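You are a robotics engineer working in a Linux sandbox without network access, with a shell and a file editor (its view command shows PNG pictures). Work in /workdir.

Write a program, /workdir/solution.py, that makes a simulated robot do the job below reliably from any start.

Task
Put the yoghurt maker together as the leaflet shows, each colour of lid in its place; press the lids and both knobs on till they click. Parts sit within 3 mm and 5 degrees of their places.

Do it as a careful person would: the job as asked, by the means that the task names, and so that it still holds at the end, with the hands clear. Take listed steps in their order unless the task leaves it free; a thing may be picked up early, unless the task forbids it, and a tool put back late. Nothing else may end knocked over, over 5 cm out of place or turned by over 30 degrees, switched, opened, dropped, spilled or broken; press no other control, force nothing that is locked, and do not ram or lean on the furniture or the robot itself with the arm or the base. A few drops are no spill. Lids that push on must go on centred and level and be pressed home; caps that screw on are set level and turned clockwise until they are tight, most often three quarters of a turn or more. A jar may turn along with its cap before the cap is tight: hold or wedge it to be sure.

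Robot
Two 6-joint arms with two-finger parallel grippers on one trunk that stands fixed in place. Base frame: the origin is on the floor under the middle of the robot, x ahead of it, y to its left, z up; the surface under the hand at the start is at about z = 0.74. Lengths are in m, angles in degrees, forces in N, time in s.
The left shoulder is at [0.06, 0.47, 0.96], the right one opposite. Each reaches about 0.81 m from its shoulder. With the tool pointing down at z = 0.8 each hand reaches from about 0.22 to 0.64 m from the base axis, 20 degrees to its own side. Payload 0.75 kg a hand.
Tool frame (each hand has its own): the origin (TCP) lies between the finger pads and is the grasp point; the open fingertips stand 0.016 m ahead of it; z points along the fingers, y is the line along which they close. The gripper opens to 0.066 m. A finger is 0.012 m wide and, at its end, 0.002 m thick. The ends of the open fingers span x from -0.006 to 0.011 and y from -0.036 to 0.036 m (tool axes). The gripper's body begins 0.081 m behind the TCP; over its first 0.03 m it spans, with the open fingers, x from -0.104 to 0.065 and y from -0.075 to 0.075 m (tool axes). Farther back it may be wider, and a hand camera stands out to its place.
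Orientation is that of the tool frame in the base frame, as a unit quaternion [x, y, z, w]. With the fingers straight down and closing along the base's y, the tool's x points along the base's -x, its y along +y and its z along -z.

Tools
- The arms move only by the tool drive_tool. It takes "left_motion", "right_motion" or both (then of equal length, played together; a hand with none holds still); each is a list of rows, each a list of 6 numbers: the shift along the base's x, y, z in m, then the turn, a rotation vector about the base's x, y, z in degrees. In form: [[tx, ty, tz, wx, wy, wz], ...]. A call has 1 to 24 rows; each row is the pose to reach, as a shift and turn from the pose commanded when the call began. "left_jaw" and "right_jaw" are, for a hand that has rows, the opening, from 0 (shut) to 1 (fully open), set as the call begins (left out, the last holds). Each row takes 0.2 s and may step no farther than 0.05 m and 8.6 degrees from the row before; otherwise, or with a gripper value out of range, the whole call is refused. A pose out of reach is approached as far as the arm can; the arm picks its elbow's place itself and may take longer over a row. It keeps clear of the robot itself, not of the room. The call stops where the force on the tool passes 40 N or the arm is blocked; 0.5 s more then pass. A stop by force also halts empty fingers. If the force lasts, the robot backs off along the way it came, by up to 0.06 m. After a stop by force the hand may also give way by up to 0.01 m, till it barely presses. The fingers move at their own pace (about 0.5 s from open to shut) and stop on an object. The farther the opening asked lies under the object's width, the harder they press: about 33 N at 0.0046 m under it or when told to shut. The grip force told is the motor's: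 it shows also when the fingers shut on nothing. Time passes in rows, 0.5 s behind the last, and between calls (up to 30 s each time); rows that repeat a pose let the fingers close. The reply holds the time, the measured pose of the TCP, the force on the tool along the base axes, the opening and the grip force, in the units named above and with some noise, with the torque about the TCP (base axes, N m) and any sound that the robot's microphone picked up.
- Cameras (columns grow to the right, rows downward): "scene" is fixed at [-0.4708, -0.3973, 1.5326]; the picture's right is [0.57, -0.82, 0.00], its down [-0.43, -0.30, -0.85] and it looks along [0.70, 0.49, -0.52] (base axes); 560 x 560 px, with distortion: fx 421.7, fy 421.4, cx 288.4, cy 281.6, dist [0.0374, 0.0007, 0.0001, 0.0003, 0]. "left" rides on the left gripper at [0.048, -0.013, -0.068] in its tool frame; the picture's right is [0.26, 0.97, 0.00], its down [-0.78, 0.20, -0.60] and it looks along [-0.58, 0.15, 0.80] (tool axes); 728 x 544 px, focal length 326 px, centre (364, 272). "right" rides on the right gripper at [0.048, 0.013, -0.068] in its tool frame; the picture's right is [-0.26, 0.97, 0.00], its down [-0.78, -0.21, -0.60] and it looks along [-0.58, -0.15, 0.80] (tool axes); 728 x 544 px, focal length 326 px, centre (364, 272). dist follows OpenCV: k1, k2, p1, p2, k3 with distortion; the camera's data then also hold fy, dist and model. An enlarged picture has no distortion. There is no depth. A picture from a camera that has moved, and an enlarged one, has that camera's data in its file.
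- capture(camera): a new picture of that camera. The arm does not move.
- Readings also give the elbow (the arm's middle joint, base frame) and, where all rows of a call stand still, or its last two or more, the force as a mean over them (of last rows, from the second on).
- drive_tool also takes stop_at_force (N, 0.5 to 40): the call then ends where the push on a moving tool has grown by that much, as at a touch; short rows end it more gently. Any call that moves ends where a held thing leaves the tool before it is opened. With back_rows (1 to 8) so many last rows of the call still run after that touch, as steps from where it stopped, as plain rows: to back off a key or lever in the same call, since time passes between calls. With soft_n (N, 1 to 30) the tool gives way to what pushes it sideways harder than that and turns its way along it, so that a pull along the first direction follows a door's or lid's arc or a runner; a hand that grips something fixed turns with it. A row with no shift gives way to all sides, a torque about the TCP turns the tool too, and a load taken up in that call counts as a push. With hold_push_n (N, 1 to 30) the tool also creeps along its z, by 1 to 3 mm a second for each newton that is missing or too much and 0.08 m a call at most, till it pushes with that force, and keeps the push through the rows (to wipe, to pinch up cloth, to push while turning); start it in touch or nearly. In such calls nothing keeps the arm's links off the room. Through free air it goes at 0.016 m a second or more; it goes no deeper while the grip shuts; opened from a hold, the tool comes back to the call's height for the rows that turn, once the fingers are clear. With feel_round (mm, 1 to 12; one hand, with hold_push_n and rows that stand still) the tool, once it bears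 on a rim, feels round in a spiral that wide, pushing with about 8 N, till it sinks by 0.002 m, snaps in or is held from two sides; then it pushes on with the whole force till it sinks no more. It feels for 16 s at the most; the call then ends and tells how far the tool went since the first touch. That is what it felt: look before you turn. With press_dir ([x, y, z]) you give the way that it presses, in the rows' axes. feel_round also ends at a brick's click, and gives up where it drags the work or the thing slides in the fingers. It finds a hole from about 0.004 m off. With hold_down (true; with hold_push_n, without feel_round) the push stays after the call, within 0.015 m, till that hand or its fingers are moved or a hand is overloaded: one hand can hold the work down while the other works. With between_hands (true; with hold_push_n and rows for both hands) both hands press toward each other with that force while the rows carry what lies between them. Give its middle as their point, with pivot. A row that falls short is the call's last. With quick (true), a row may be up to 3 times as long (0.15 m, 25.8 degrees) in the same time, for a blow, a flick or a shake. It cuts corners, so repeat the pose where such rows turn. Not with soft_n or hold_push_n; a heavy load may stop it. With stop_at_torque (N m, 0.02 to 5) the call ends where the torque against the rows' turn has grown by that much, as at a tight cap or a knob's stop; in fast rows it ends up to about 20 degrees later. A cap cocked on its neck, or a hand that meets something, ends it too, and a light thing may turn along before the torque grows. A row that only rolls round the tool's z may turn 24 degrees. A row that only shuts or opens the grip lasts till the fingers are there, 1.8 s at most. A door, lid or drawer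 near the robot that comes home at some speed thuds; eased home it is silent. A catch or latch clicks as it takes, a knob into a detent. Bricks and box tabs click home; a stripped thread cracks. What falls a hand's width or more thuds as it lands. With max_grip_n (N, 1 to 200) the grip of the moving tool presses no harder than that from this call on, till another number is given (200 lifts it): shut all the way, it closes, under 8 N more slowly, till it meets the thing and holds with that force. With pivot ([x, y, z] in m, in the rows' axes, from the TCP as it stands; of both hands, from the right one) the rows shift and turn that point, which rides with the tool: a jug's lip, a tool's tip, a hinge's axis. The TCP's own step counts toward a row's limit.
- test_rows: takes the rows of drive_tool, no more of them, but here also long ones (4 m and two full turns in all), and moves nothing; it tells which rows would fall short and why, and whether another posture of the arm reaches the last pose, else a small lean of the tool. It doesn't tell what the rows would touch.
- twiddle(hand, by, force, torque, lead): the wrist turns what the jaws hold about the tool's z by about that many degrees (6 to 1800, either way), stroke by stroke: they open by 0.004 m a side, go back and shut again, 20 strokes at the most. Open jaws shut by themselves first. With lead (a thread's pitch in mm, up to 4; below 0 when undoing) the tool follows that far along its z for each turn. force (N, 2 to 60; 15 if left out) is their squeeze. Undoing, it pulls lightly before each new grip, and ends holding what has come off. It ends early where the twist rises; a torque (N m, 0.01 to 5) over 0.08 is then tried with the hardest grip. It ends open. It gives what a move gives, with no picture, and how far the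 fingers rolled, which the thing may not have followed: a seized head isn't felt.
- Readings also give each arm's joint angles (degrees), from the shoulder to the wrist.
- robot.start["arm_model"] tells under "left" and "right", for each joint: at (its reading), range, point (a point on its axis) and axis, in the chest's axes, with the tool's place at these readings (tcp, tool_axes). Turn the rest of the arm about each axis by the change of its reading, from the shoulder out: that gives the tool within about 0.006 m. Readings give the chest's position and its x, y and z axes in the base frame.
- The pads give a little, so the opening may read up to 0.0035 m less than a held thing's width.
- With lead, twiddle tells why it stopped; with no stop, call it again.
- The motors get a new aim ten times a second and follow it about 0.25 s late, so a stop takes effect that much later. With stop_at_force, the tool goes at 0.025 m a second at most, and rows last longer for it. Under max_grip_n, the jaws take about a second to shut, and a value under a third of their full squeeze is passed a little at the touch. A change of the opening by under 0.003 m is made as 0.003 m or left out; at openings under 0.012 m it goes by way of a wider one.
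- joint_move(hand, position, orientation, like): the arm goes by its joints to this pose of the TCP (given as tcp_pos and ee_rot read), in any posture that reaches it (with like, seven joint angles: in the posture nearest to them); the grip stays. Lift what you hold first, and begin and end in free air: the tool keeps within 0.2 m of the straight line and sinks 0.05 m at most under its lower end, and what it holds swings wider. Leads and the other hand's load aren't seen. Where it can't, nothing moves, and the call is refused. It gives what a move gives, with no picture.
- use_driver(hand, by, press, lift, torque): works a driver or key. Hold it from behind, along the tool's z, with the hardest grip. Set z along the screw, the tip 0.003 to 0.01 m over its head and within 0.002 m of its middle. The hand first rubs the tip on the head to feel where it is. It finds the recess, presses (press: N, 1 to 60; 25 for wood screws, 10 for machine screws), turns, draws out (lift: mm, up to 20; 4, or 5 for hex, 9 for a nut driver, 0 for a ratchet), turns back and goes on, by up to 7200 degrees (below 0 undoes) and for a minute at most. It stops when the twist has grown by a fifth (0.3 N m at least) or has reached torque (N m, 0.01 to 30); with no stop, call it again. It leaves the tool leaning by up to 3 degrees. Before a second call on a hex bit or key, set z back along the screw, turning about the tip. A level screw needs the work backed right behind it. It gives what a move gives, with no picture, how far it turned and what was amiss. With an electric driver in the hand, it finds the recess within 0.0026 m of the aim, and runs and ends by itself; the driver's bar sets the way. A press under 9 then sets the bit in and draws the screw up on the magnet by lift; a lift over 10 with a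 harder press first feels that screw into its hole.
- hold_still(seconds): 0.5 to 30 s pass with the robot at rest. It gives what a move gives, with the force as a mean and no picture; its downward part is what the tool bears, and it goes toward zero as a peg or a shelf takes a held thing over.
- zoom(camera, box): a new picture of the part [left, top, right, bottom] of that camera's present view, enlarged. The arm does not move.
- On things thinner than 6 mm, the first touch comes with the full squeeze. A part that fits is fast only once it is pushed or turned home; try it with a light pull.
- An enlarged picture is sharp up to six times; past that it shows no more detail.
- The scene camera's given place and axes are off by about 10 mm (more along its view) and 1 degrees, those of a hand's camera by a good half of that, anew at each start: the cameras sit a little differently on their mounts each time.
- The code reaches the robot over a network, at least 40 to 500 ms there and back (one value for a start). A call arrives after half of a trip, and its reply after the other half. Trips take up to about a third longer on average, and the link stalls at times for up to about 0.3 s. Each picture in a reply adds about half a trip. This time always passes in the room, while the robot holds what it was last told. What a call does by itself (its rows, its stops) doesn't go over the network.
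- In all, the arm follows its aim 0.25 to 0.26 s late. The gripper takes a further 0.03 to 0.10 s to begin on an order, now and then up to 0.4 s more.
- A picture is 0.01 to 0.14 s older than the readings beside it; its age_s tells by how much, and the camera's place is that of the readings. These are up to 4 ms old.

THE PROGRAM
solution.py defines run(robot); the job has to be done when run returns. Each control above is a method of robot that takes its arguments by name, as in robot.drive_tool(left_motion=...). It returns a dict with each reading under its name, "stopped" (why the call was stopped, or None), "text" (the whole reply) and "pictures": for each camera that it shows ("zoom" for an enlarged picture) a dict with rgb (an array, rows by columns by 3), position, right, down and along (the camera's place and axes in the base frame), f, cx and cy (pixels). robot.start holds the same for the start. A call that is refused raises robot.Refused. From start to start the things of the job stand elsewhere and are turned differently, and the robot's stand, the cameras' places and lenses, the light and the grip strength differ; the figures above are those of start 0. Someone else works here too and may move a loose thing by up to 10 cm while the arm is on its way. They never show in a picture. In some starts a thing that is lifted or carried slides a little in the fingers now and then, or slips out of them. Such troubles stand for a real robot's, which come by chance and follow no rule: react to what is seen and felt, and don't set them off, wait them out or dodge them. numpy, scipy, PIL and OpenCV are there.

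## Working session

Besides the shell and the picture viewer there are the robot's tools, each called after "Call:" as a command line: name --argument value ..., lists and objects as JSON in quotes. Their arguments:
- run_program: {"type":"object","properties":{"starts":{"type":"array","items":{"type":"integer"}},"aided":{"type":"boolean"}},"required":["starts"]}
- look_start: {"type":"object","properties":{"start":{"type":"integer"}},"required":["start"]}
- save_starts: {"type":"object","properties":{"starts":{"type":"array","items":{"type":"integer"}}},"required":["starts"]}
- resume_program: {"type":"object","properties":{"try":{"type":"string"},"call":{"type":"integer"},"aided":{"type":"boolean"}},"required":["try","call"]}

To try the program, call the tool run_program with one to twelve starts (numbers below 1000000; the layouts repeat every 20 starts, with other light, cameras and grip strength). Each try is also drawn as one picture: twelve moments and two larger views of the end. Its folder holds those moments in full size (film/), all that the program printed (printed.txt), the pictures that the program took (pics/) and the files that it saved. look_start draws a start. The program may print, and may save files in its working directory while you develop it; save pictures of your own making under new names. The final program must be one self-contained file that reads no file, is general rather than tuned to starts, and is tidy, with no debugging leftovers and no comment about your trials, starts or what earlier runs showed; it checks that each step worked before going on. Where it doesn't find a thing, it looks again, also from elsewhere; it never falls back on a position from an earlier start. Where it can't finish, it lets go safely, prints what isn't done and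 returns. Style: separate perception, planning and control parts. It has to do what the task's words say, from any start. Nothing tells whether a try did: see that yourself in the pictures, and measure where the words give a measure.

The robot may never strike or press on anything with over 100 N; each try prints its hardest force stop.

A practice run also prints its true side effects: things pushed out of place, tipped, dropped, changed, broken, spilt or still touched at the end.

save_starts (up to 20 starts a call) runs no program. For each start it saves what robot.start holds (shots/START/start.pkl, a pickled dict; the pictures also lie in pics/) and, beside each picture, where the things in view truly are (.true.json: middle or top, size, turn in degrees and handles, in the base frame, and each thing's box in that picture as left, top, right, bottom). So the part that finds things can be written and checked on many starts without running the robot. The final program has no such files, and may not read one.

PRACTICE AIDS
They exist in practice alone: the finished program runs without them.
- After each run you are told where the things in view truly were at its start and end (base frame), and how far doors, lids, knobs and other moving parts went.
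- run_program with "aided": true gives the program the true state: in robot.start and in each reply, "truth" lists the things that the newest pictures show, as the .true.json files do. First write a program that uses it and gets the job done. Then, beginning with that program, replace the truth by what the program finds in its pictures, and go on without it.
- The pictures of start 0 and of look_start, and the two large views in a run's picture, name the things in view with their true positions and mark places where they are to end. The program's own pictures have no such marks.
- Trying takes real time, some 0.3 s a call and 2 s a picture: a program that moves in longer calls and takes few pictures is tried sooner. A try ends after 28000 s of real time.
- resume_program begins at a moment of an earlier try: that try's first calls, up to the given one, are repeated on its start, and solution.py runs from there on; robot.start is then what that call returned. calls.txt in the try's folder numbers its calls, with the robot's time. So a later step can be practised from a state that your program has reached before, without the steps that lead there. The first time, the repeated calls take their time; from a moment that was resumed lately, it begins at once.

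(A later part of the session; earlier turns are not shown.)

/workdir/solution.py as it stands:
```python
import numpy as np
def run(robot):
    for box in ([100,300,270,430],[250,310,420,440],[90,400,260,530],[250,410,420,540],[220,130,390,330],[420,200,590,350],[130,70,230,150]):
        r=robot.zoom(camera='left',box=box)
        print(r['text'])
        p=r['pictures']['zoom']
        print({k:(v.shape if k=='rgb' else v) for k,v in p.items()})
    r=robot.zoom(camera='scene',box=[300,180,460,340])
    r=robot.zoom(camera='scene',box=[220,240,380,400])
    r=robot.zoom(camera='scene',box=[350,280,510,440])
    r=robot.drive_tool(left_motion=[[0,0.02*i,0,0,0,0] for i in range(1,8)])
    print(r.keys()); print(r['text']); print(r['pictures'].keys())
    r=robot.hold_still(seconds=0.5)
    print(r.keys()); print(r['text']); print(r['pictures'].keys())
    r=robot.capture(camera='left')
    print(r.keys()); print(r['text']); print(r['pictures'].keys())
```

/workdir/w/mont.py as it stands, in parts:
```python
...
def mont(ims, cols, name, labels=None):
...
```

View /workdir/w/a.png

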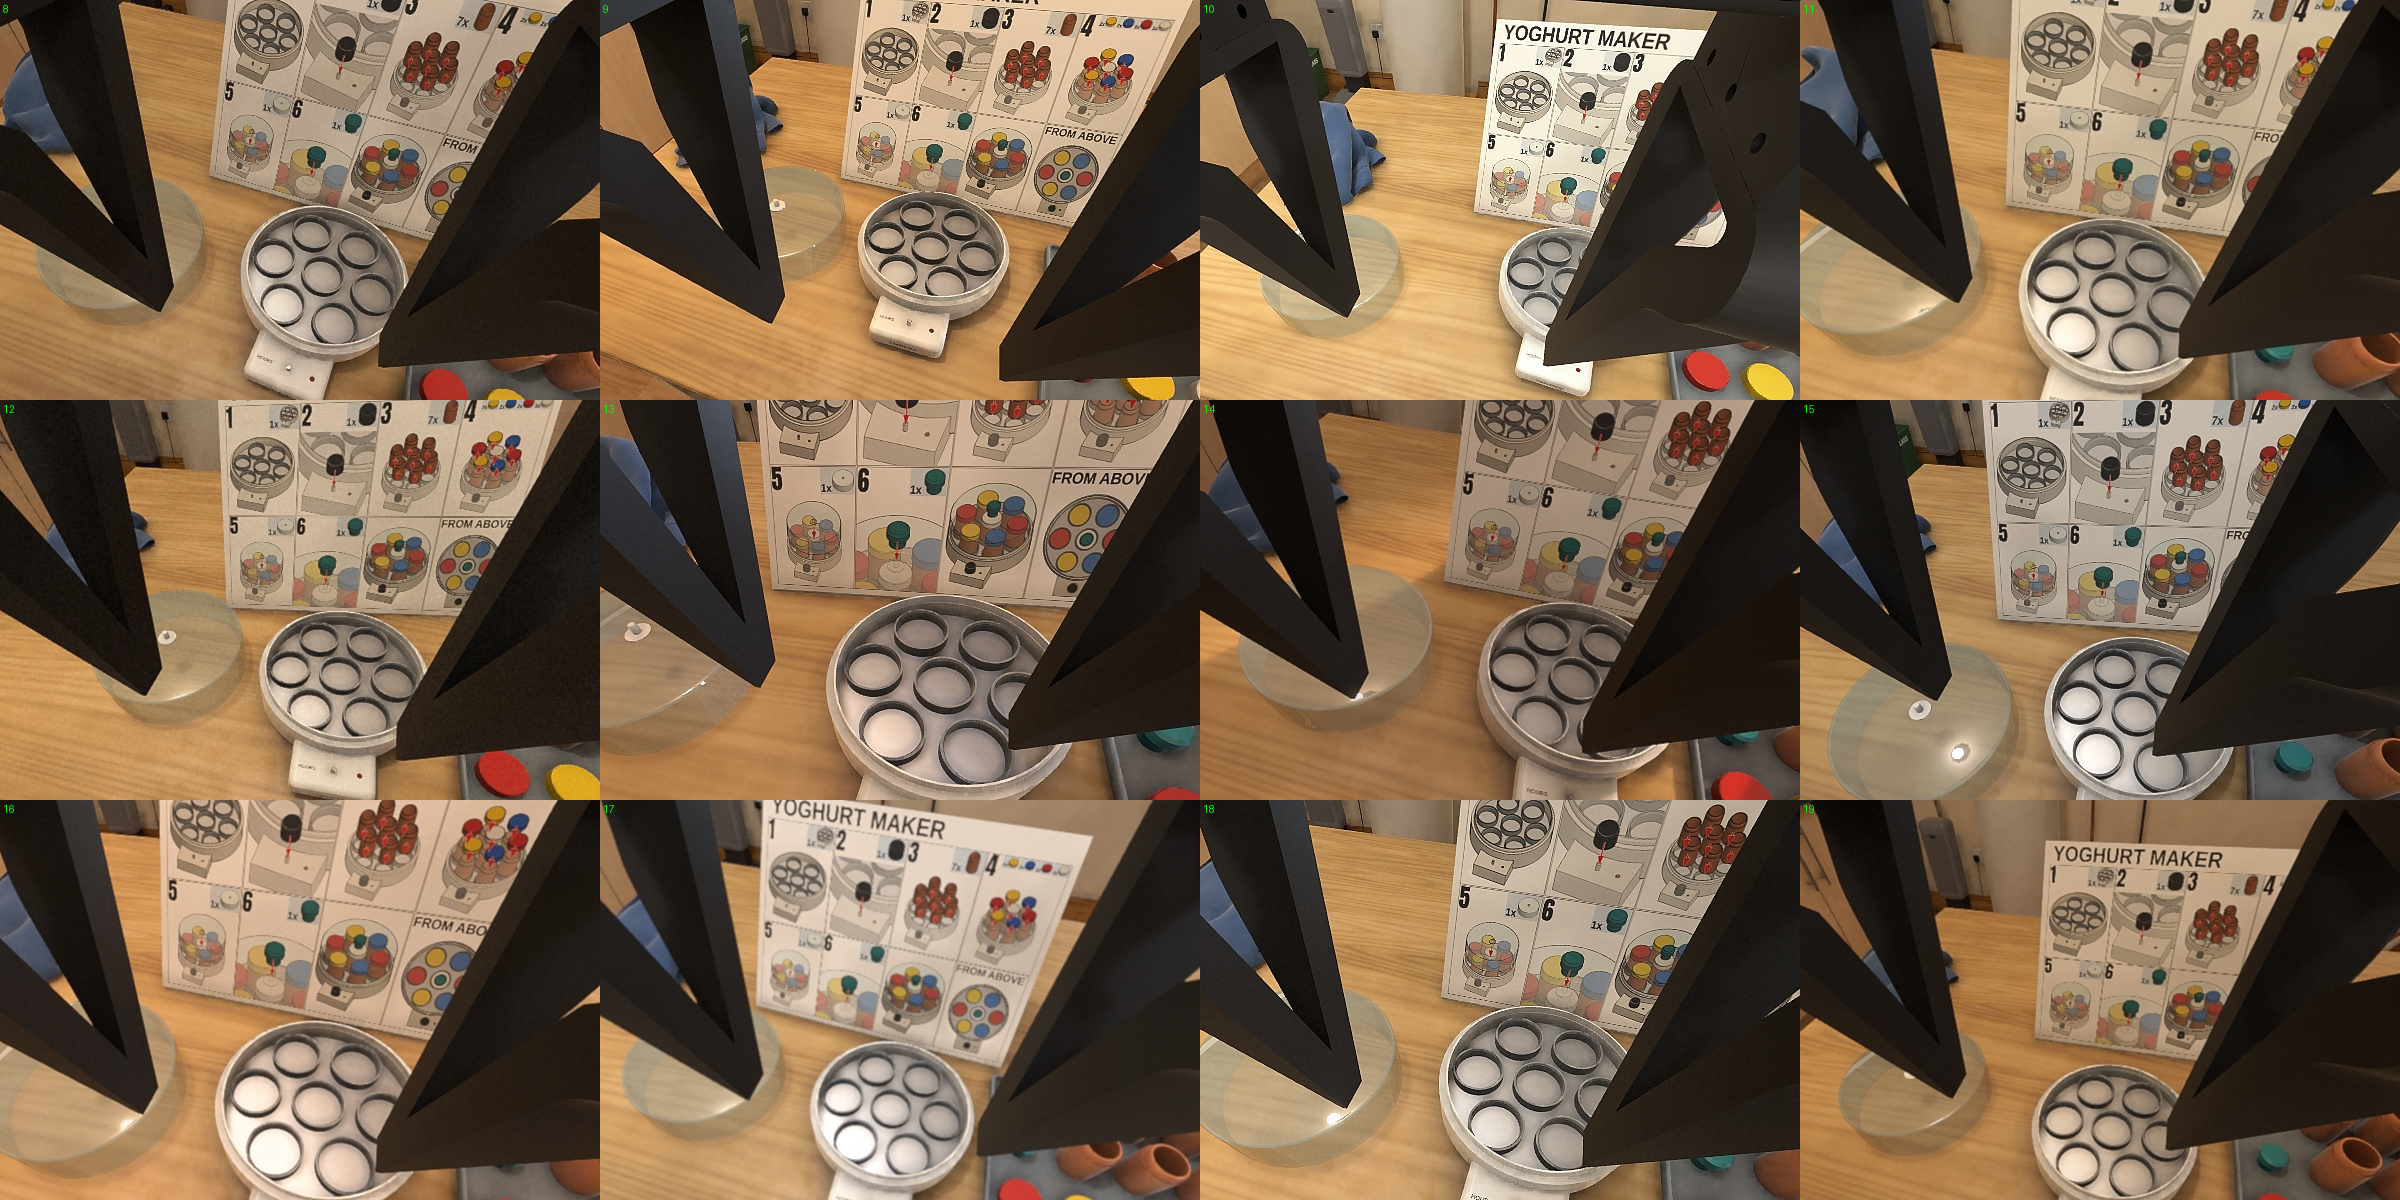

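```bash
cd /workdir; mkdir -p exp; cat > exp/base.py <<'E'
import numpy as np, pickle
from scipy.spatial.transform import Rotation as Rot
SH={'left':np.array([0.06,0.47,0.96]),'right':np.array([0.06,-0.47,0.96])}
def tool_R(psi,theta,flip=False):
    psi=np.radians(psi);t=np.radians(theta)
    z=np.array([np.sin(t)*np.cos(psi),np.sin(t)*np.sin(psi),-np.cos(t)])
    x=np.array([-np.cos(t)*np.cos(psi),-np.cos(t)*np.sin(psi),-np.sin(t)])
    if flip:x=-x
    return np.column_stack([x,np.cross(z,x),z])
def heading(h,p):
    d=np.array(p)[:2]-SH[h][:2]; return np.degrees(np.arctan2(d[1],d[0]))
class Rob:
    def __init__(s,robot):
        s.r=robot;s.log=[];s.last=robot.start
        s.cmd={h:(np.array(robot.start[h+'_tcp_pos']),Rot.from_quat(robot.start[h+'_ee_rot']).as_matrix()) for h in SH}
        s.rec('start',robot.start)
    def rec(s,tag,r,**k):
        if 'left_tcp_pos' in r: s.last=r
        s.log.append(dict(tag=tag,r=r,cmd=dict(s.cmd),last={a:b for a,b in s.last.items() if a not in('pictures','text','truth')},**k)); return r
    def jm(s,h,p,R,tag='jm',**k):
        r=s.r.joint_move(hand=h,position=[float(v) for v in p],orientation=[float(v) for v in Rot.from_matrix(R).as_quat()],**k)
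        s.cmd[h]=(np.array(p,float),R); return s.rec(tag,r,hand=h)
    def go(s,h,p,R=None,tag='go',step=0.03,rstep=6,jaw=None,hold=0,**k):
        p0,R0=s.cmd[h]
        if R is None:R=R0
        d=np.array(p)-p0;w=Rot.from_matrix(R@R0.T).as_rotvec(degrees=True)
        n=int(max(1,np.ceil(np.linalg.norm(d)/step),np.ceil(np.linalg.norm(w)/rstep)))
        if n+hold>24:
            s.go(h,p0+d/2,Rot.from_rotvec(w/2,degrees=True).as_matrix()@R0,tag+'_half',step,rstep,jaw)
            return s.go(h,p,R,tag,step,rstep,jaw,hold,**k)
        rows=[[float(v) for v in np.r_[d,w]*min(1,i/n)] for i in range(1,n+1+hold)]
        a={h+'_motion':rows}
        if jaw is not None:a[h+'_jaw']=jaw
        r=s.r.drive_tool(**a,**k)
        s.cmd[h]=(np.array(p,float),R)
        if r['stopped']:print(tag,'STOPPED',r['stopped'])
        return s.rec(tag,r,hand=h)
    def still(s,t=0.5,tag='still'): return s.rec(tag,s.r.hold_still(seconds=t))
    def cap(s,c,tag='cap'): return s.rec(tag,s.r.capture(camera=c),cam=c)
    def zoom(s,c,box,tag='zoom'): return s.rec(tag,s.r.zoom(camera=c,box=[int(v) for v in box]),cam=c)
    def save(s): pickle.dump(s.log,open('log.pkl','wb'))
    def err(s,h):
        p,R=s.cmd[h];r=s.last
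        return np.round((np.array(r[h+'_tcp_pos'])-p)*1000,1),np.round(Rot.from_matrix(Rot.from_quat(r[h+'_ee_rot']).as_matrix()@R.T).as_rotvec(degrees=True),2)
def project(pic,P):
    d=np.array(P)-pic['position'];z=d@pic['along']
    return np.array([pic['cx']+pic['f']*(d@pic['right'])/z,pic['cy']+pic['f']*(d@pic['down'])/z])
E
cat > exp/e1.py <<'E'
def run(robot):
    b=Rob(robot)
    T=robot.start['truth']
    mk=[t for t in (T if isinstance(T,list) else T['things']) if t['name']=='yoghurt maker'][0]
    a=np.radians(mk['yaw']);C=np.array(mk['centre'])+0.022*np.array([-np.sin(a),np.cos(a),0]);C[2]=0.78
    try:
        b.go('right',[0.3,-0.45,1.05],tool_R(0,0))
        for h in ['left','right']:
            for dist,theta,dpsi,flip in [(0.2,0,0,0),(0.15,0,20,0),(0.15,-15,-20,0),(0.12,10,0,0),(0.12,25,0,0),(0.09,-10,30,0),(0.2,-15,-30,0),(0.1,5,-30,0)]:
                psi=heading(h,C)+dpsi
                R=tool_R(psi,theta,flip)
                look=R@np.array([-0.576,0,0.803])
                p=C-look*dist-R@np.array([-0.01,0,0])
                p[2]=max(p[2],0.85)
                while np.linalg.norm(p-0.2*R[:,2]-SH[h])>0.585:
                    p[:2]-=0.005*np.array([np.cos(np.radians(heading(h,p))),np.sin(np.radians(heading(h,p)))])
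                r=b.go(h,p,R)
                e0=b.err(h)
                b.still()
                print(h,p.round(3),e0,b.err(h),b.last[h+'_joint angles'],b.last[h+'_mean force'])
                pic=b.cap(h)['pictures'][h]
                u=project(pic,C);w=pic['f']*0.125/((C-pic['position'])@pic['along'])
                if w<250: b.zoom(h,[max(0,u[0]-w),max(0,u[1]-w),min(728,u[0]+w),min(544,u[1]+w)])
            for jaw in [0.75,0.5,0.25,0.0,1.0]:
                b.go(h,b.cmd[h][0],jaw=jaw,hold=3); print(b.last[h+'_opening'],b.last[h+'_grip_force']); b.cap(h,'jaw')
            p=np.array([0.3,0.45 if h=='left' else -0.45,1.05])
            b.go(h,b.cmd[h][0]+[0,0,0.08])
            b.go(h,p,tool_R(0,0))
    finally:
        b.save()
E
cat exp/base.py exp/e1.py > solution.py
```

```text
(no output)
```

Call:
run_program --starts '[0]' --aided true

```text
start 0: the program ran to its end; ended at 83 s after 89 calls; force stops 0; side effects: none; picture: runs/003_start0/film.png
truly, at the start (base frame, m): yoghurt maker middle [0.461, 0.069, 0.768], turned -89.0 degrees; stoneware jar middle [0.54, -0.24, 0.777], turned 180.0 degrees; stoneware jar middle [0.54, -0.31, 0.777], turned 180.0 degrees; stoneware jar middle [0.47, -0.24, 0.777], turned 180.0 degrees; stoneware jar middle [0.47, -0.31, 0.777], turned 180.0 degrees; stoneware jar middle [0.54, -0.17, 0.777], turned 180.0 degrees; stoneware jar middle [0.47, -0.17, 0.777], turned 180.0 degrees; stoneware jar middle [0.696, -0.214, 0.771], turned -126.0 degrees; yoghurt maker dome middle [0.475, 0.343, 0.775], turned -169.0 degrees; jar lid middle [0.4, -0.24, 0.752], turned 180.0 degrees; jar lid middle [0.33, -0.17, 0.752], turned 180.0 degrees; jar lid middle [0.4, -0.31, 0.752], turned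 180.0 degrees; jar lid middle [0.33, -0.24, 0.752], turned 180.0 degrees; jar lid middle [0.4, -0.1, 0.752], turned 180.0 degrees; jar lid middle [0.4, -0.17, 0.752], turned 180.0 degrees; jar lid middle [0.33, -0.31, 0.752], turned 180.0 degrees
truly, at the end (base frame, m): yoghurt maker middle [0.461, 0.069, 0.768], turned -89.0 degrees; stoneware jar middle [0.54, -0.24, 0.777], turned 180.0 degrees; stoneware jar middle [0.54, -0.31, 0.777], turned 180.0 degrees; stoneware jar middle [0.47, -0.24, 0.777], turned 180.0 degrees; stoneware jar middle [0.47, -0.31, 0.777], turned 180.0 degrees; stoneware jar middle [0.54, -0.17, 0.777], turned 180.0 degrees; stoneware jar middle [0.47, -0.17, 0.777], turned 180.0 degrees; stoneware jar middle [0.696, -0.214, 0.771], turned -126.0 degrees; yoghurt maker dome middle [0.475, 0.343, 0.775], turned -169.0 degrees; jar lid middle [0.4, -0.24, 0.752], turned 180.0 degrees; jar lid middle [0.33, -0.17, 0.752], turned 180.0 degrees; jar lid middle [0.4, -0.31, 0.752], turned 180.0 degrees; jar lid middle [0.33, -0.24, 0.752], turned 180.0 degrees; jar lid middle [0.4, -0.1, 0.752], turned 180.0 degrees; jar lid middle [0.4, -0.17, 0.752], turned 180.0 degrees; jar lid middle [0.33, -0.31, 0.752], turned 180.0 degrees
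ay([-2.3,  5.2, -5.4]), array([ 0.15,  1.57, -0.09])) [42.6, 19.6, 0.0, 111.0, 3.0, 25.7, -3.1] [6.89, -5.3, -3.56]
left [0.436 0.081 0.862] (array([-3.4,  3.2, -0.8]), array([-0.13,  0.3 , -0.26])) (array([-3.3,  2.5, -0.4]), array([-0.22,  0.42, -0.14])) [44.0, 51.1, 0.0, 47.3, 5.5, 90.5, 29.9] [-9.0, 8.56, 0.28]
left [0.453 0.152 0.968] (array([ -3.7,  -2.8, -13.6]), array([0.68, 2.96, 0.47])) (array([ -3.4,  -2.5, -13.3]), array([0.77, 2.91, 0.3 ])) [42.0, 46.1, 0.0, 40.0, -6.7, 109.3, -33.0] [4.12, -4.43, -2.65]
left [0.462 0.141 0.854] (array([-6. ,  2.9, -9.2]), array([0.89, 2.91, 0.1 ])) (array([-6.4,  2.6, -9.9]), array([0.64, 2.96, 0.09])) [38.0, 38.0, 0.0, 74.8, 4.5, 65.9, -37.1] [9.81, -8.24, -2.17]
0.05 0.1
0.0329 0.1
0.017 0.0
0.0 25.7
0.0659 0.1
right [ 0.403 -0.033  0.941] (array([ 1.2, -4. , -4.7]), array([ 0.11,  1.08, -0.56])) (array([ 1.7, -3.3, -4.6]), array([ 0.16,  0.97, -0.56])) [51.2, 45.5, 0.0, 43.0, 0.9, 92.0, -0.1] [-10.77, -13.13, -3.08]
right [ 0.433 -0.045  0.9  ] (array([-3.6, -2.5, -3.3]), array([-0.16,  1.58, -0.13])) (array([-3.3, -2.3, -3.5]), array([-0.16,  1.58, -0.13])) [48.4, 49.3, 0.0, 43.4, 1.1, 88.4, -23.4] [-9.62, -10.04, -0.54]
right [ 0.363 -0.056  0.921] (array([  1.5,  -1.7, -13.8]), array([-0.45,  0.78,  0.21])) (array([  1.1,  -1.8, -13.4]), array([-0.39,  0.91,  0.09])) [51.5, 48.3, 0.0, 44.5, 5.5, 102.3, 19.9] [11.52, 13.75, -0.58]
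right [ 0.425 -0.005  0.861] (array([-2. , -1. , -4.3]), array([ 0.09,  1.12, -0.17])) (array([-1.3, -1.7, -6.4]), array([ 0.04,  0.97, -0.19])) [51.6, 48.0, 0.0, 54.4, 0.8, 68.2, -0.3] [4.37, 5.99, 1.39]
right [ 0.414 -0.019  0.85 ] (array([ -2.9,  -2.9, -14.1]), array([-0.79,  1.65,  0.11])) (array([ -3.2,  -3.2, -14.3]), array([-0.58,  1.47,  0.16])) [51.6, 36.6, 0.0, 82.6, 1.5, 37.3, -1.3] [6.92, 9.82, -3.58]
right [ 0.412 -0.055  0.862] (array([-0.2, -3.8, -3.4]), array([ 0.34,  1.63, -1.  ])) (array([-0.8, -3.9, -2.7]), array([ 0.1 ,  1.59, -0.67])) [50.9, 53.3, 0.0, 43.6, -3.8, 92.8, -30.3] [-10.31, -13.03, -0.52]
right [ 0.344 -0.055  0.968] (array([  2.7,  -0.2, -12.9]), array([-0.53,  0.71, -0.09])) (array([  2.2,  -0.6, -12.6]), array([-0.66,  0.8 , -0.07])) [52.3, 44.0, 0.0, 43.6, 8.1, 106.2, 31.8] [11.38, 14.06, 1.09]
right [0.394 0.013 0.854] (array([-2.3, -4.4, -2.1]), array([-0.1 ,  0.31,  0.14])) (array([-1.6, -3.9, -2.2]), array([0.01, 0.33, 0.15])) [56.1, 51.9, 0.0, 47.1, -2.6, 77.0, 34.6] [-3.09, -5.3, 0.66]
0.05 0.0
0.0329 0.0
0.017 0.1
0.0 25.6
0.0656 0.1
```

```bash
cd /workdir; d=$(ls -d runs/* | tail -1); ls -la $d; cat $d/printed.txt
```

```text
total 53420
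drwxr-xr-x 4 agent agent     4096 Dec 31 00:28 .
drwxr-xr-x 4 agent agent     4096 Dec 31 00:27 ..
-rw-r--r-- 1 agent agent     1677 Jan  1  1970 calls.txt
drwxr-xr-x 2 agent agent     4096 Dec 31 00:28 film
-rw-r--r-- 1 agent agent  1099580 Jan  1  1970 film.png
-rw-r--r-- 1 agent agent 53567344 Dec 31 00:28 log.pkl
drwxr-xr-x 2 agent agent     4096 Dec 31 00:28 pics
-rw-r--r-- 1 agent agent     3401 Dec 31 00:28 printed.txt
-rw-r--r-- 1 agent agent     4358 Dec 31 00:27 solution.py
left [0.392 0.155 0.941] (array([-2.5,  0.9,  6.5]), array([-0.68,  0.77,  0.37])) (array([-2.3,  0.8,  6.1]), array([-0.68,  0.76,  0.27])) [43.1, 21.2, 0.0, 82.6, 1.0, 76.3, -0.4] [0.11, -0.58, 3.11]
left [0.395 0.108 0.9  ] (array([-3.4,  6.1,  1.4]), array([-0.33,  0.65, -0.35])) (array([-3.1,  5.1,  1. ]), array([-0.42,  0.79, -0.21])) [46.8, 30.0, 0.0, 77.2, 1.0, 73.1, 22.7] [-6.72, 7.89, -0.29]
left [0.448 0.131 0.921] (array([-5. ,  0.1,  0.5]), array([-0.25,  1.59,  0.63])) (array([-4.7,  0.1,  0.6]), array([-0.14,  1.54,  0.55])) [43.0, 48.0, 0.0, 42.4, -4.0, 104.7, -20.7] [-12.48, 11.03, -2.39]
left [0.414 0.134 0.861] (array([-1. ,  5.8, -6.7]), array([ 0.44,  1.92, -0.2 ])) (array([-1.6,  5.7, -7.3]), array([ 0.36,  1.7 , -0.2 ])) [42.6, 27.6, 0.0, 91.6, 1.5, 52.4, -1.9] [8.4, -6.45, -2.7]
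left [0.401 0.147 0.85 ] (array([-2.1,  5.1, -5.3]), array([ 0.2 ,  1.7 , -0.06])) (array([-2.3,  5.2, -5.4]), array([ 0.15,  1.57, -0.09])) [42.6, 19.6, 0.0, 111.0, 3.0, 25.7, -3.1] [6.89, -5.3, -3.56]
left [0.436 0.081 0.862] (array([-3.4,  3.2, -0.8]), array([-0.13,  0.3 , -0.26])) (array([-3.3,  2.5, -0.4]), array([-0.22,  0.42, -0.14])) [44.0, 51.1, 0.0, 47.3, 5.5, 90.5, 29.9] [-9.0, 8.56, 0.28]
left [0.453 0.152 0.968] (array([ -3.7,  -2.8, -13.6]), array([0.68, 2.96, 0.47])) (array([ -3.4,  -2.5, -13.3]), array([0.77, 2.91, 0.3 ])) [42.0, 46.1, 0.0, 40.0, -6.7, 109.3, -33.0] [4.12, -4.43, -2.65]
left [0.462 0.141 0.854] (array([-6. ,  2.9, -9.2]), array([0.89, 2.91, 0.1 ])) (array([-6.4,  2.6, -9.9]), array([0.64, 2.96, 0.09])) [38.0, 38.0, 0.0, 74.8, 4.5, 65.9, -37.1] [9.81, -8.24, -2.17]
0.05 0.1
0.0329 0.1
0.017 0.0
0.0 25.7
0.0659 0.1
right [ 0.403 -0.033  0.941] (array([ 1.2, -4. , -4.7]), array([ 0.11,  1.08, -0.56])) (array([ 1.7, -3.3, -4.6]), array([ 0.16,  0.97, -0.56])) [51.2, 45.5, 0.0, 43.0, 0.9, 92.0, -0.1] [-10.77, -13.13, -3.08]
right [ 0.433 -0.045  0.9  ] (array([-3.6, -2.5, -3.3]), array([-0.16,  1.58, -0.13])) (array([-3.3, -2.3, -3.5]), array([-0.16,  1.58, -0.13])) [48.4, 49.3, 0.0, 43.4, 1.1, 88.4, -23.4] [-9.62, -10.04, -0.54]
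right [ 0.363 -0.056  0.921] (array([  1.5,  -1.7, -13.8]), array([-0.45,  0.78,  0.21])) (array([  1.1,  -1.8, -13.4]), array([-0.39,  0.91,  0.09])) [51.5, 48.3, 0.0, 44.5, 5.5, 102.3, 19.9] [11.52, 13.75, -0.58]
right [ 0.425 -0.005  0.861] (array([-2. , -1. , -4.3]), array([ 0.09,  1.12, -0.17])) (array([-1.3, -1.7, -6.4]), array([ 0.04,  0.97, -0.19])) [51.6, 48.0, 0.0, 54.4, 0.8, 68.2, -0.3] [4.37, 5.99, 1.39]
right [ 0.414 -0.019  0.85 ] (array([ -2.9,  -2.9, -14.1]), array([-0.79,  1.65,  0.11])) (array([ -3.2,  -3.2, -14.3]), array([-0.58,  1.47,  0.16])) [51.6, 36.6, 0.0, 82.6, 1.5, 37.3, -1.3] [6.92, 9.82, -3.58]
right [ 0.412 -0.055  0.862] (array([-0.2, -3.8, -3.4]), array([ 0.34,  1.63, -1.  ])) (array([-0.8, -3.9, -2.7]), array([ 0.1 ,  1.59, -0.67])) [50.9, 53.3, 0.0, 43.6, -3.8, 92.8, -30.3] [-10.31, -13.03, -0.52]
right [ 0.344 -0.055  0.968] (array([  2.7,  -0.2, -12.9]), array([-0.53,  0.71, -0.09])) (array([  2.2,  -0.6, -12.6]), array([-0.66,  0.8 , -0.07])) [52.3, 44.0, 0.0, 43.6, 8.1, 106.2, 31.8] [11.38, 14.06, 1.09]
right [0.394 0.013 0.854] (array([-2.3, -4.4, -2.1]), array([-0.1 ,  0.31,  0.14])) (array([-1.6, -3.9, -2.2]), array([0.01, 0.33, 0.15])) [56.1, 51.9, 0.0, 47.1, -2.6, 77.0, 34.6] [-3.09, -5.3, 0.66]
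0.05 0.0
0.0329 0.0
0.017 0.1
0.0 25.6
0.0656 0.1
```

```bash
cd /workdir; df -h . | tail -1; cat > w/kin.py <<'E'
import numpy as np
from scipy.spatial.transform import Rotation as Rot
J=[0,1,3,4,5,6]
class Kin:
    def __init__(s,start,h):
        m=start['arm_model'][h];c=np.array(start['chest position'])
        s.at=np.radians(np.array(m['at'])[J]);s.pt=np.array(m['point'])[J]+c
        s.ax=np.array(m['axis'])[J];s.ax/=np.linalg.norm(s.ax,axis=1)[:,None]
        s.p0=np.array(m['tcp'])+c;s.R0=Rot.from_matrix(np.array(m['tool_axes']).T).as_matrix()
        s.rng=np.radians(np.array(m['range'])[J])
    def fk(s,q,jac=False):
        R=np.eye(3);t=np.zeros(3);A=[];P=[]
        for i in range(6):
            A.append(R@s.ax[i]);P.append(R@s.pt[i]+t)
            Ri=Rot.from_rotvec(s.ax[i]*(q[i]-s.at[i])).as_matrix()
            t=t+R@(s.pt[i]-Ri@s.pt[i]);R=R@Ri
        p=R@s.p0+t
        if jac:
            A=np.array(A);P=np.array(P)
            return p,R@s.R0,np.vstack([np.cross(A,p-P).T,A.T])
        return p,R@s.R0
    def ik(s,p,R,q):
        q=np.array(q,float)
        for _ in range(50):
            pp,RR,Jm=s.fk(q,True)
            e=np.r_[p-pp,Rot.from_matrix(R@RR.T).as_rotvec()]
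            dq=np.linalg.solve(Jm.T@Jm+1e-7*np.eye(6),Jm.T@e)
            q+=dq*min(1,0.3/max(1e-9,np.abs(dq).max()))
            if np.abs(dq).max()<1e-7:break
        return q
def qof(r,h): return np.radians(np.array(r[h+'_joint angles'])[J])
def pose(r,h): return np.array(r[h+'_tcp_pos']),Rot.from_quat(r[h+'_ee_rot']).as_matrix()
E
cat > w/an1.py <<'E'
import pickle,sys; sys.path.insert(0,'w')
from kin import *; from mont import mont
np.set_printoptions(precision=2,suppress=True,linewidth=200)
L=pickle.load(open(sys.argv[1]+'/log.pkl','rb'))
st=L[0]['r'];K={h:Kin(st,h) for h in ['left','right']}
prev={h:qof(st,h) for h in K}
for e in L:
    if e['tag']=='go':
        h=e['hand'];r=e['r'];q=qof(r,h);p,R=pose(r,h);pf,Rf=K[h].fk(q)
        qc=K[h].ik(*e['cmd'][h],q);qm=K[h].ik(p,R,q)
        print(h[0],'fk-read',(pf-p)*1000,'dq move',np.degrees(qc-prev[h]).round(0),'q-qc',np.degrees(qm-qc));prev[h]=qc
ims=[e['r']['pictures'][e['cam']]['rgb'][::2,::2] for e in L if e['tag'] in('cap','jaw')]
mont(ims,6,'w/a.png')
E
python3 w/an1.py runs/003_start0
```

```text
/dev/vda        252G  1.6G   80G   2% /
r fk-read [ 0.11 -0.24 -0.09] dq move [-36. -30.  31.  -0.  -3. -35.] q-qc [-0.31  0.22 -1.11  0.67  0.61  0.02]
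l fk-read [0.36 0.03 0.28] dq move [-17.   5.  16.   0. -22. -60.] q-qc [-0.32 -0.73 -0.14  1.05  0.95 -0.19]
l fk-read [-0.05 -0.49  0.49] dq move [ 4.  9. -7.  0. -2. 24.] q-qc [-0.48 -1.26  1.89  0.74 -0.42 -1.05]
l fk-read [-0.29  0.08  0.11] dq move [ -4.  17. -33.  -5.  30. -45.] q-qc [-0.15 -0.08  0.15  1.37  0.95  0.4 ]
l fk-read [ 0.25 -0.07  0.39] dq move [  0. -21.  49.   5. -52.  21.] q-qc [-0.9   0.72  0.01  1.44  0.99 -1.8 ]
l fk-read [-0.15 -0.05 -0.23] dq move [ -0.  -8.  19.   0. -27.  -0.] q-qc [-0.84  0.32  0.3   2.95  0.79 -3.05]
l fk-read [ 0.23 -0.11 -0.03] dq move [  1.  33. -65.   5.  66.  30.] q-qc [-0.08 -1.27  2.63  0.24 -1.19 -0.49]
l fk-read [-0.15 -0.04  0.25] dq move [ -2.  -9.  -3. -13.  16. -63.] q-qc [-0.09  2.66 -2.    1.52  2.04  0.24]
l fk-read [-0.05 -0.24  0.32] dq move [ -4.  -7.  33.  11. -43.  -4.] q-qc [-0.26  1.36 -0.63  1.15  2.14 -0.47]
l fk-read [-0.04 -0.63  0.11] dq move [ 0.  0. -0. -0.  0.  0.] q-qc [-0.25  1.24 -0.15  1.42  1.55 -0.6 ]
l fk-read [-0.44 -0.4  -0.29] dq move [ 0.  0.  0.  0. -0.  0.] q-qc [-0.25  0.85  0.34  1.3   1.22 -0.56]
l fk-read [-0.14  0.29  0.17] dq move [-0.  0.  0.  0. -0. -0.] q-qc [-0.26  0.85  0.24  1.29  1.66 -0.56]
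l fk-read [0.27 0.08 0.4 ] dq move [-0. -0.  0. -0.  0.  0.] q-qc [-0.31  0.84  0.23  1.55  1.48 -0.87]
l fk-read [0.27 0.08 0.3 ] dq move [0. 0. 0. 0. 0. 0.] q-qc [-0.31  0.83  0.22  1.55  1.49 -0.87]
l fk-read [ 0.21 -0.09  0.59] dq move [-0. -5. -8. -0. 12.  1.] q-qc [-0.31  2.07 -0.58  1.24  1.62 -1.01]
l fk-read [-0.04 -0.2  -0.02] dq move [-33. -54.  47.  -3.  12.  41.] q-qc [-0.89  0.63 -1.52  1.17  1.27 -1.36]
r fk-read [-0.33 -0.6  -0.27] dq move [ 47.  68. -72.  -0.   4.  -5.] q-qc [-0.69 -0.19  1.26  0.91 -0.49 -0.1 ]
r fk-read [ 0.26 -0.37 -0.04] dq move [ -3.   4.   1.  -0.  -4. -23.] q-qc [-0.27 -0.03  0.72  1.08  0.48 -0.19]
r fk-read [-0.05 -0.48 -0.1 ] dq move [ 3. -2.  1.  5. 15. 44.] q-qc [-0.32  1.01  0.9   0.17 -1.02 -0.66]
r fk-read [ 0.07 -0.58  0.04] dq move [  0.   0.  10.  -5. -35. -21.] q-qc [-0.22  0.25  0.29  1.    0.08 -0.26]
r fk-read [ 0.22 -0.14 -0.16] dq move [  0. -12.  28.  -0. -31.   0.] q-qc [-0.26  1.3   0.15  1.45  0.2  -1.15]
r fk-read [-0.04 -0.43 -0.25] dq move [ -0.  18. -39.  -5.  55. -30.] q-qc [-0.79  0.06  0.54  1.5   0.15  0.03]
r fk-read [-0.54  0.13 -0.2 ] dq move [  1. -10.  -0.  13.  15.  62.] q-qc [-0.33  1.23  0.37  0.16 -0.71 -0.34]
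r fk-read [ 0.26 -0.16  0.13] dq move [  4.  10.   1. -11. -29.   3.] q-qc [-0.13 -1.23  2.75  0.21 -1.28 -0.24]
r fk-read [ 0.11 -0.53 -0.5 ] dq move [-0. -0.  0.  0.  0. -0.] q-qc [-0.12 -1.08  2.54  0.13 -1.46 -0.22]
r fk-read [-0.38 -0.16 -0.23] dq move [ 0. -0.  0. -0. -0.  0.] q-qc [-0.11 -1.05  2.83  0.2  -1.86 -0.2 ]
r fk-read [-0.39 -0.05 -0.33] dq move [ 0.  0. -0. -0.  0.  0.] q-qc [-0.09 -1.01  2.64  0.13 -1.14 -0.19]
r fk-read [-0.49 -0.11  0.1 ] dq move [-0. -0.  0.  0. -0. -0.] q-qc [-0.1  -0.96  2.41  0.13 -0.97 -0.2 ]
r fk-read [-0.21  0.2   0.68] dq move [ 0.  0.  0. -0. -0.  0.] q-qc [-0.09 -1.02  2.44  0.13 -1.1  -0.19]
r fk-read [-0.03 -0.39 -0.08] dq move [  0.   0. -15.   0.  15.  -1.] q-qc [-0.06 -0.66  2.6   0.13 -1.28  0.23]
r fk-read [-0.45 -0.17 -0.56] dq move [-51. -75.  85.   3.  -6. -29.] q-qc [-0.62  0.26 -0.53  0.55 -0.11 -0.52]
```

View /workdir/w/a.png

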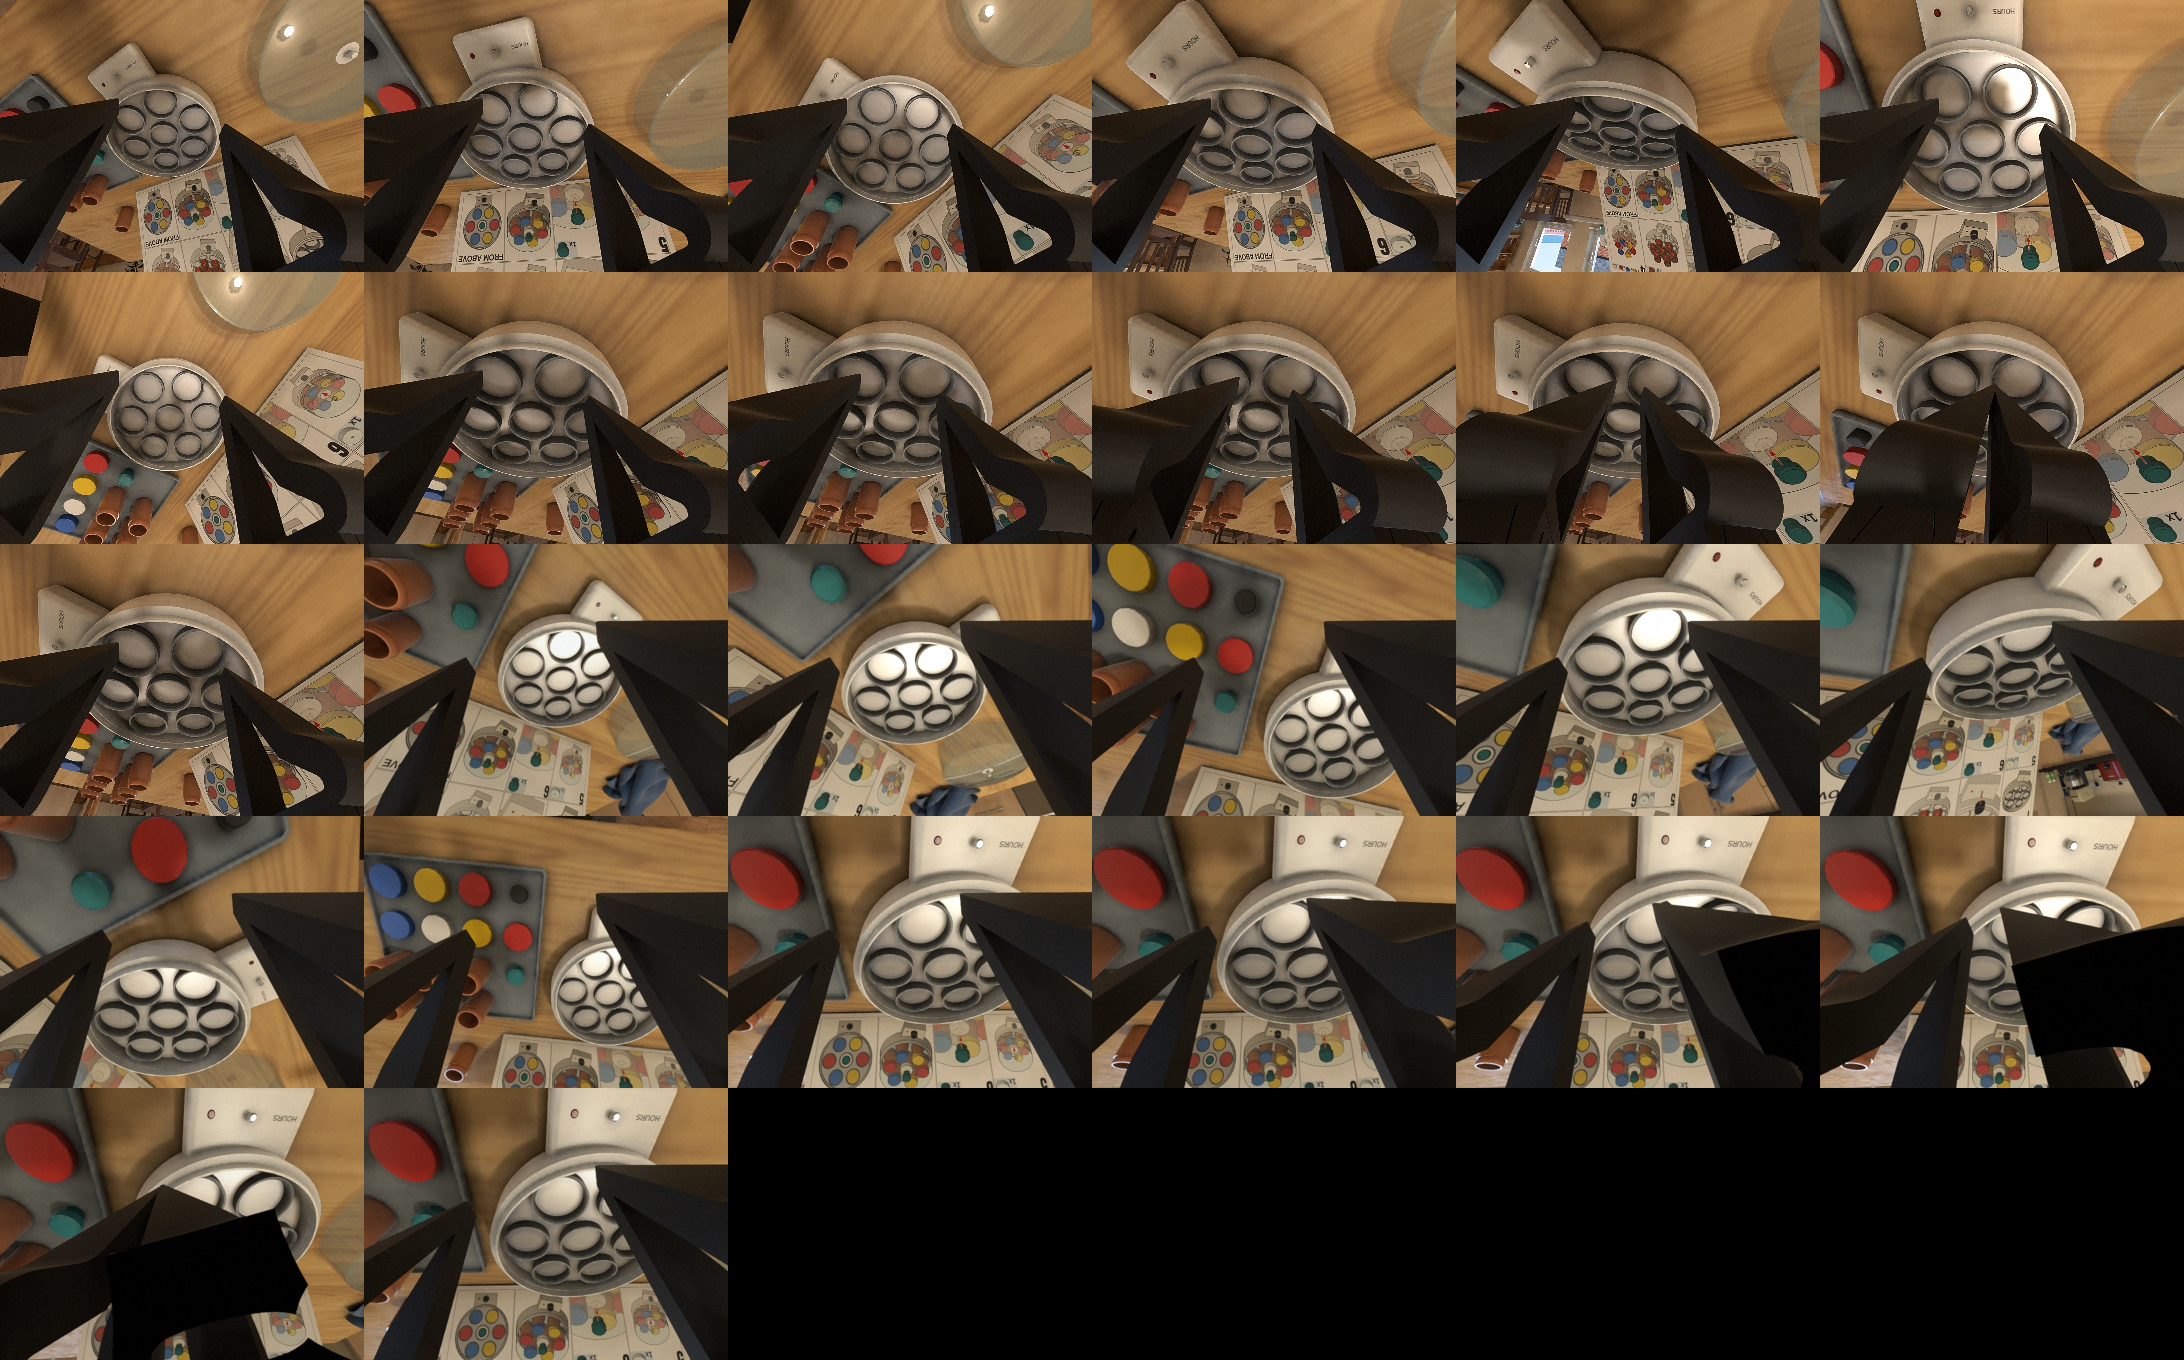

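```bash
cd /workdir; cat w/kin.py | grep -v '^import\|^from' >> exp/base.py; cat > exp/e2.py <<'E'
def run(robot):
    b=Rob(robot);h='left';K=Kin(robot.start,h)
    try:
        p=np.array([0.40,0.15,0.92]);R=tool_R(heading(h,p)+10,20)
        b.jm(h,p,R)
        for t in [0.5,0.5,0.5,0.5,1,1,2,4,8]: b.still(t)
        q0=K.ik(p,R,qof(b.last,h))
        for j in range(6):
            seq=[1,2,3,4,5,4,3,2,1,0,-1,-2,-3,-4,-5,-3,-1,0,1,2,3,0]
            for a in seq:
                q=q0.copy();q[j]+=np.radians(a)
                b.go(h,*K.fk(q),tag=f'j{j} {a}')
    finally:
        b.save()
E
cat exp/base.py exp/e2.py > solution.py
```

```text
(no output)
```

Call:
run_program --starts '[0]'

```text
start 0: the program ran to its end; ended at 130 s after 142 calls; force stops 0; side effects: none; picture: runs/004_start0/film.png
truly, at the start (base frame, m): yoghurt maker middle [0.461, 0.069, 0.768], turned -89.0 degrees; stoneware jar middle [0.54, -0.24, 0.777], turned 180.0 degrees; stoneware jar middle [0.54, -0.31, 0.777], turned 180.0 degrees; stoneware jar middle [0.47, -0.24, 0.777], turned 180.0 degrees; stoneware jar middle [0.47, -0.31, 0.777], turned 180.0 degrees; stoneware jar middle [0.54, -0.17, 0.777], turned 180.0 degrees; stoneware jar middle [0.47, -0.17, 0.777], turned 180.0 degrees; stoneware jar middle [0.696, -0.214, 0.771], turned -126.0 degrees; yoghurt maker dome middle [0.475, 0.343, 0.775], turned -169.0 degrees; jar lid middle [0.4, -0.24, 0.752], turned 180.0 degrees; jar lid middle [0.33, -0.17, 0.752], turned 180.0 degrees; jar lid middle [0.4, -0.31, 0.752], turned 180.0 degrees; jar lid middle [0.33, -0.24, 0.752], turned 180.0 degrees; jar lid middle [0.4, -0.1, 0.752], turned 180.0 degrees; jar lid middle [0.4, -0.17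, 0.752], turned 180.0 degrees; jar lid middle [0.33, -0.31, 0.752], turned 180.0 degrees
truly, at the end (base frame, m): yoghurt maker middle [0.461, 0.069, 0.768], turned -89.0 degrees; stoneware jar middle [0.54, -0.24, 0.777], turned 180.0 degrees; stoneware jar middle [0.54, -0.31, 0.777], turned 180.0 degrees; stoneware jar middle [0.47, -0.24, 0.777], turned 180.0 degrees; stoneware jar middle [0.47, -0.31, 0.777], turned 180.0 degrees; stoneware jar middle [0.54, -0.17, 0.777], turned 180.0 degrees; stoneware jar middle [0.47, -0.17, 0.777], turned 180.0 degrees; stoneware jar middle [0.696, -0.214, 0.771], turned -126.0 degrees; yoghurt maker dome middle [0.475, 0.343, 0.775], turned -169.0 degrees; jar lid middle [0.4, -0.24, 0.752], turned 180.0 degrees; jar lid middle [0.33, -0.17, 0.752], turned 180.0 degrees; jar lid middle [0.4, -0.31, 0.752], turned 180.0 degrees; jar lid middle [0.33, -0.24, 0.752], turned 180.0 degrees; jar lid middle [0.4, -0.1, 0.752], turned 180.0 degrees; jar lid middle [0.4, -0.17, 0.752], turned 180.0 degrees; jar lid middle [0.33, -0.31, 0.752], turned 180.0 degrees
```

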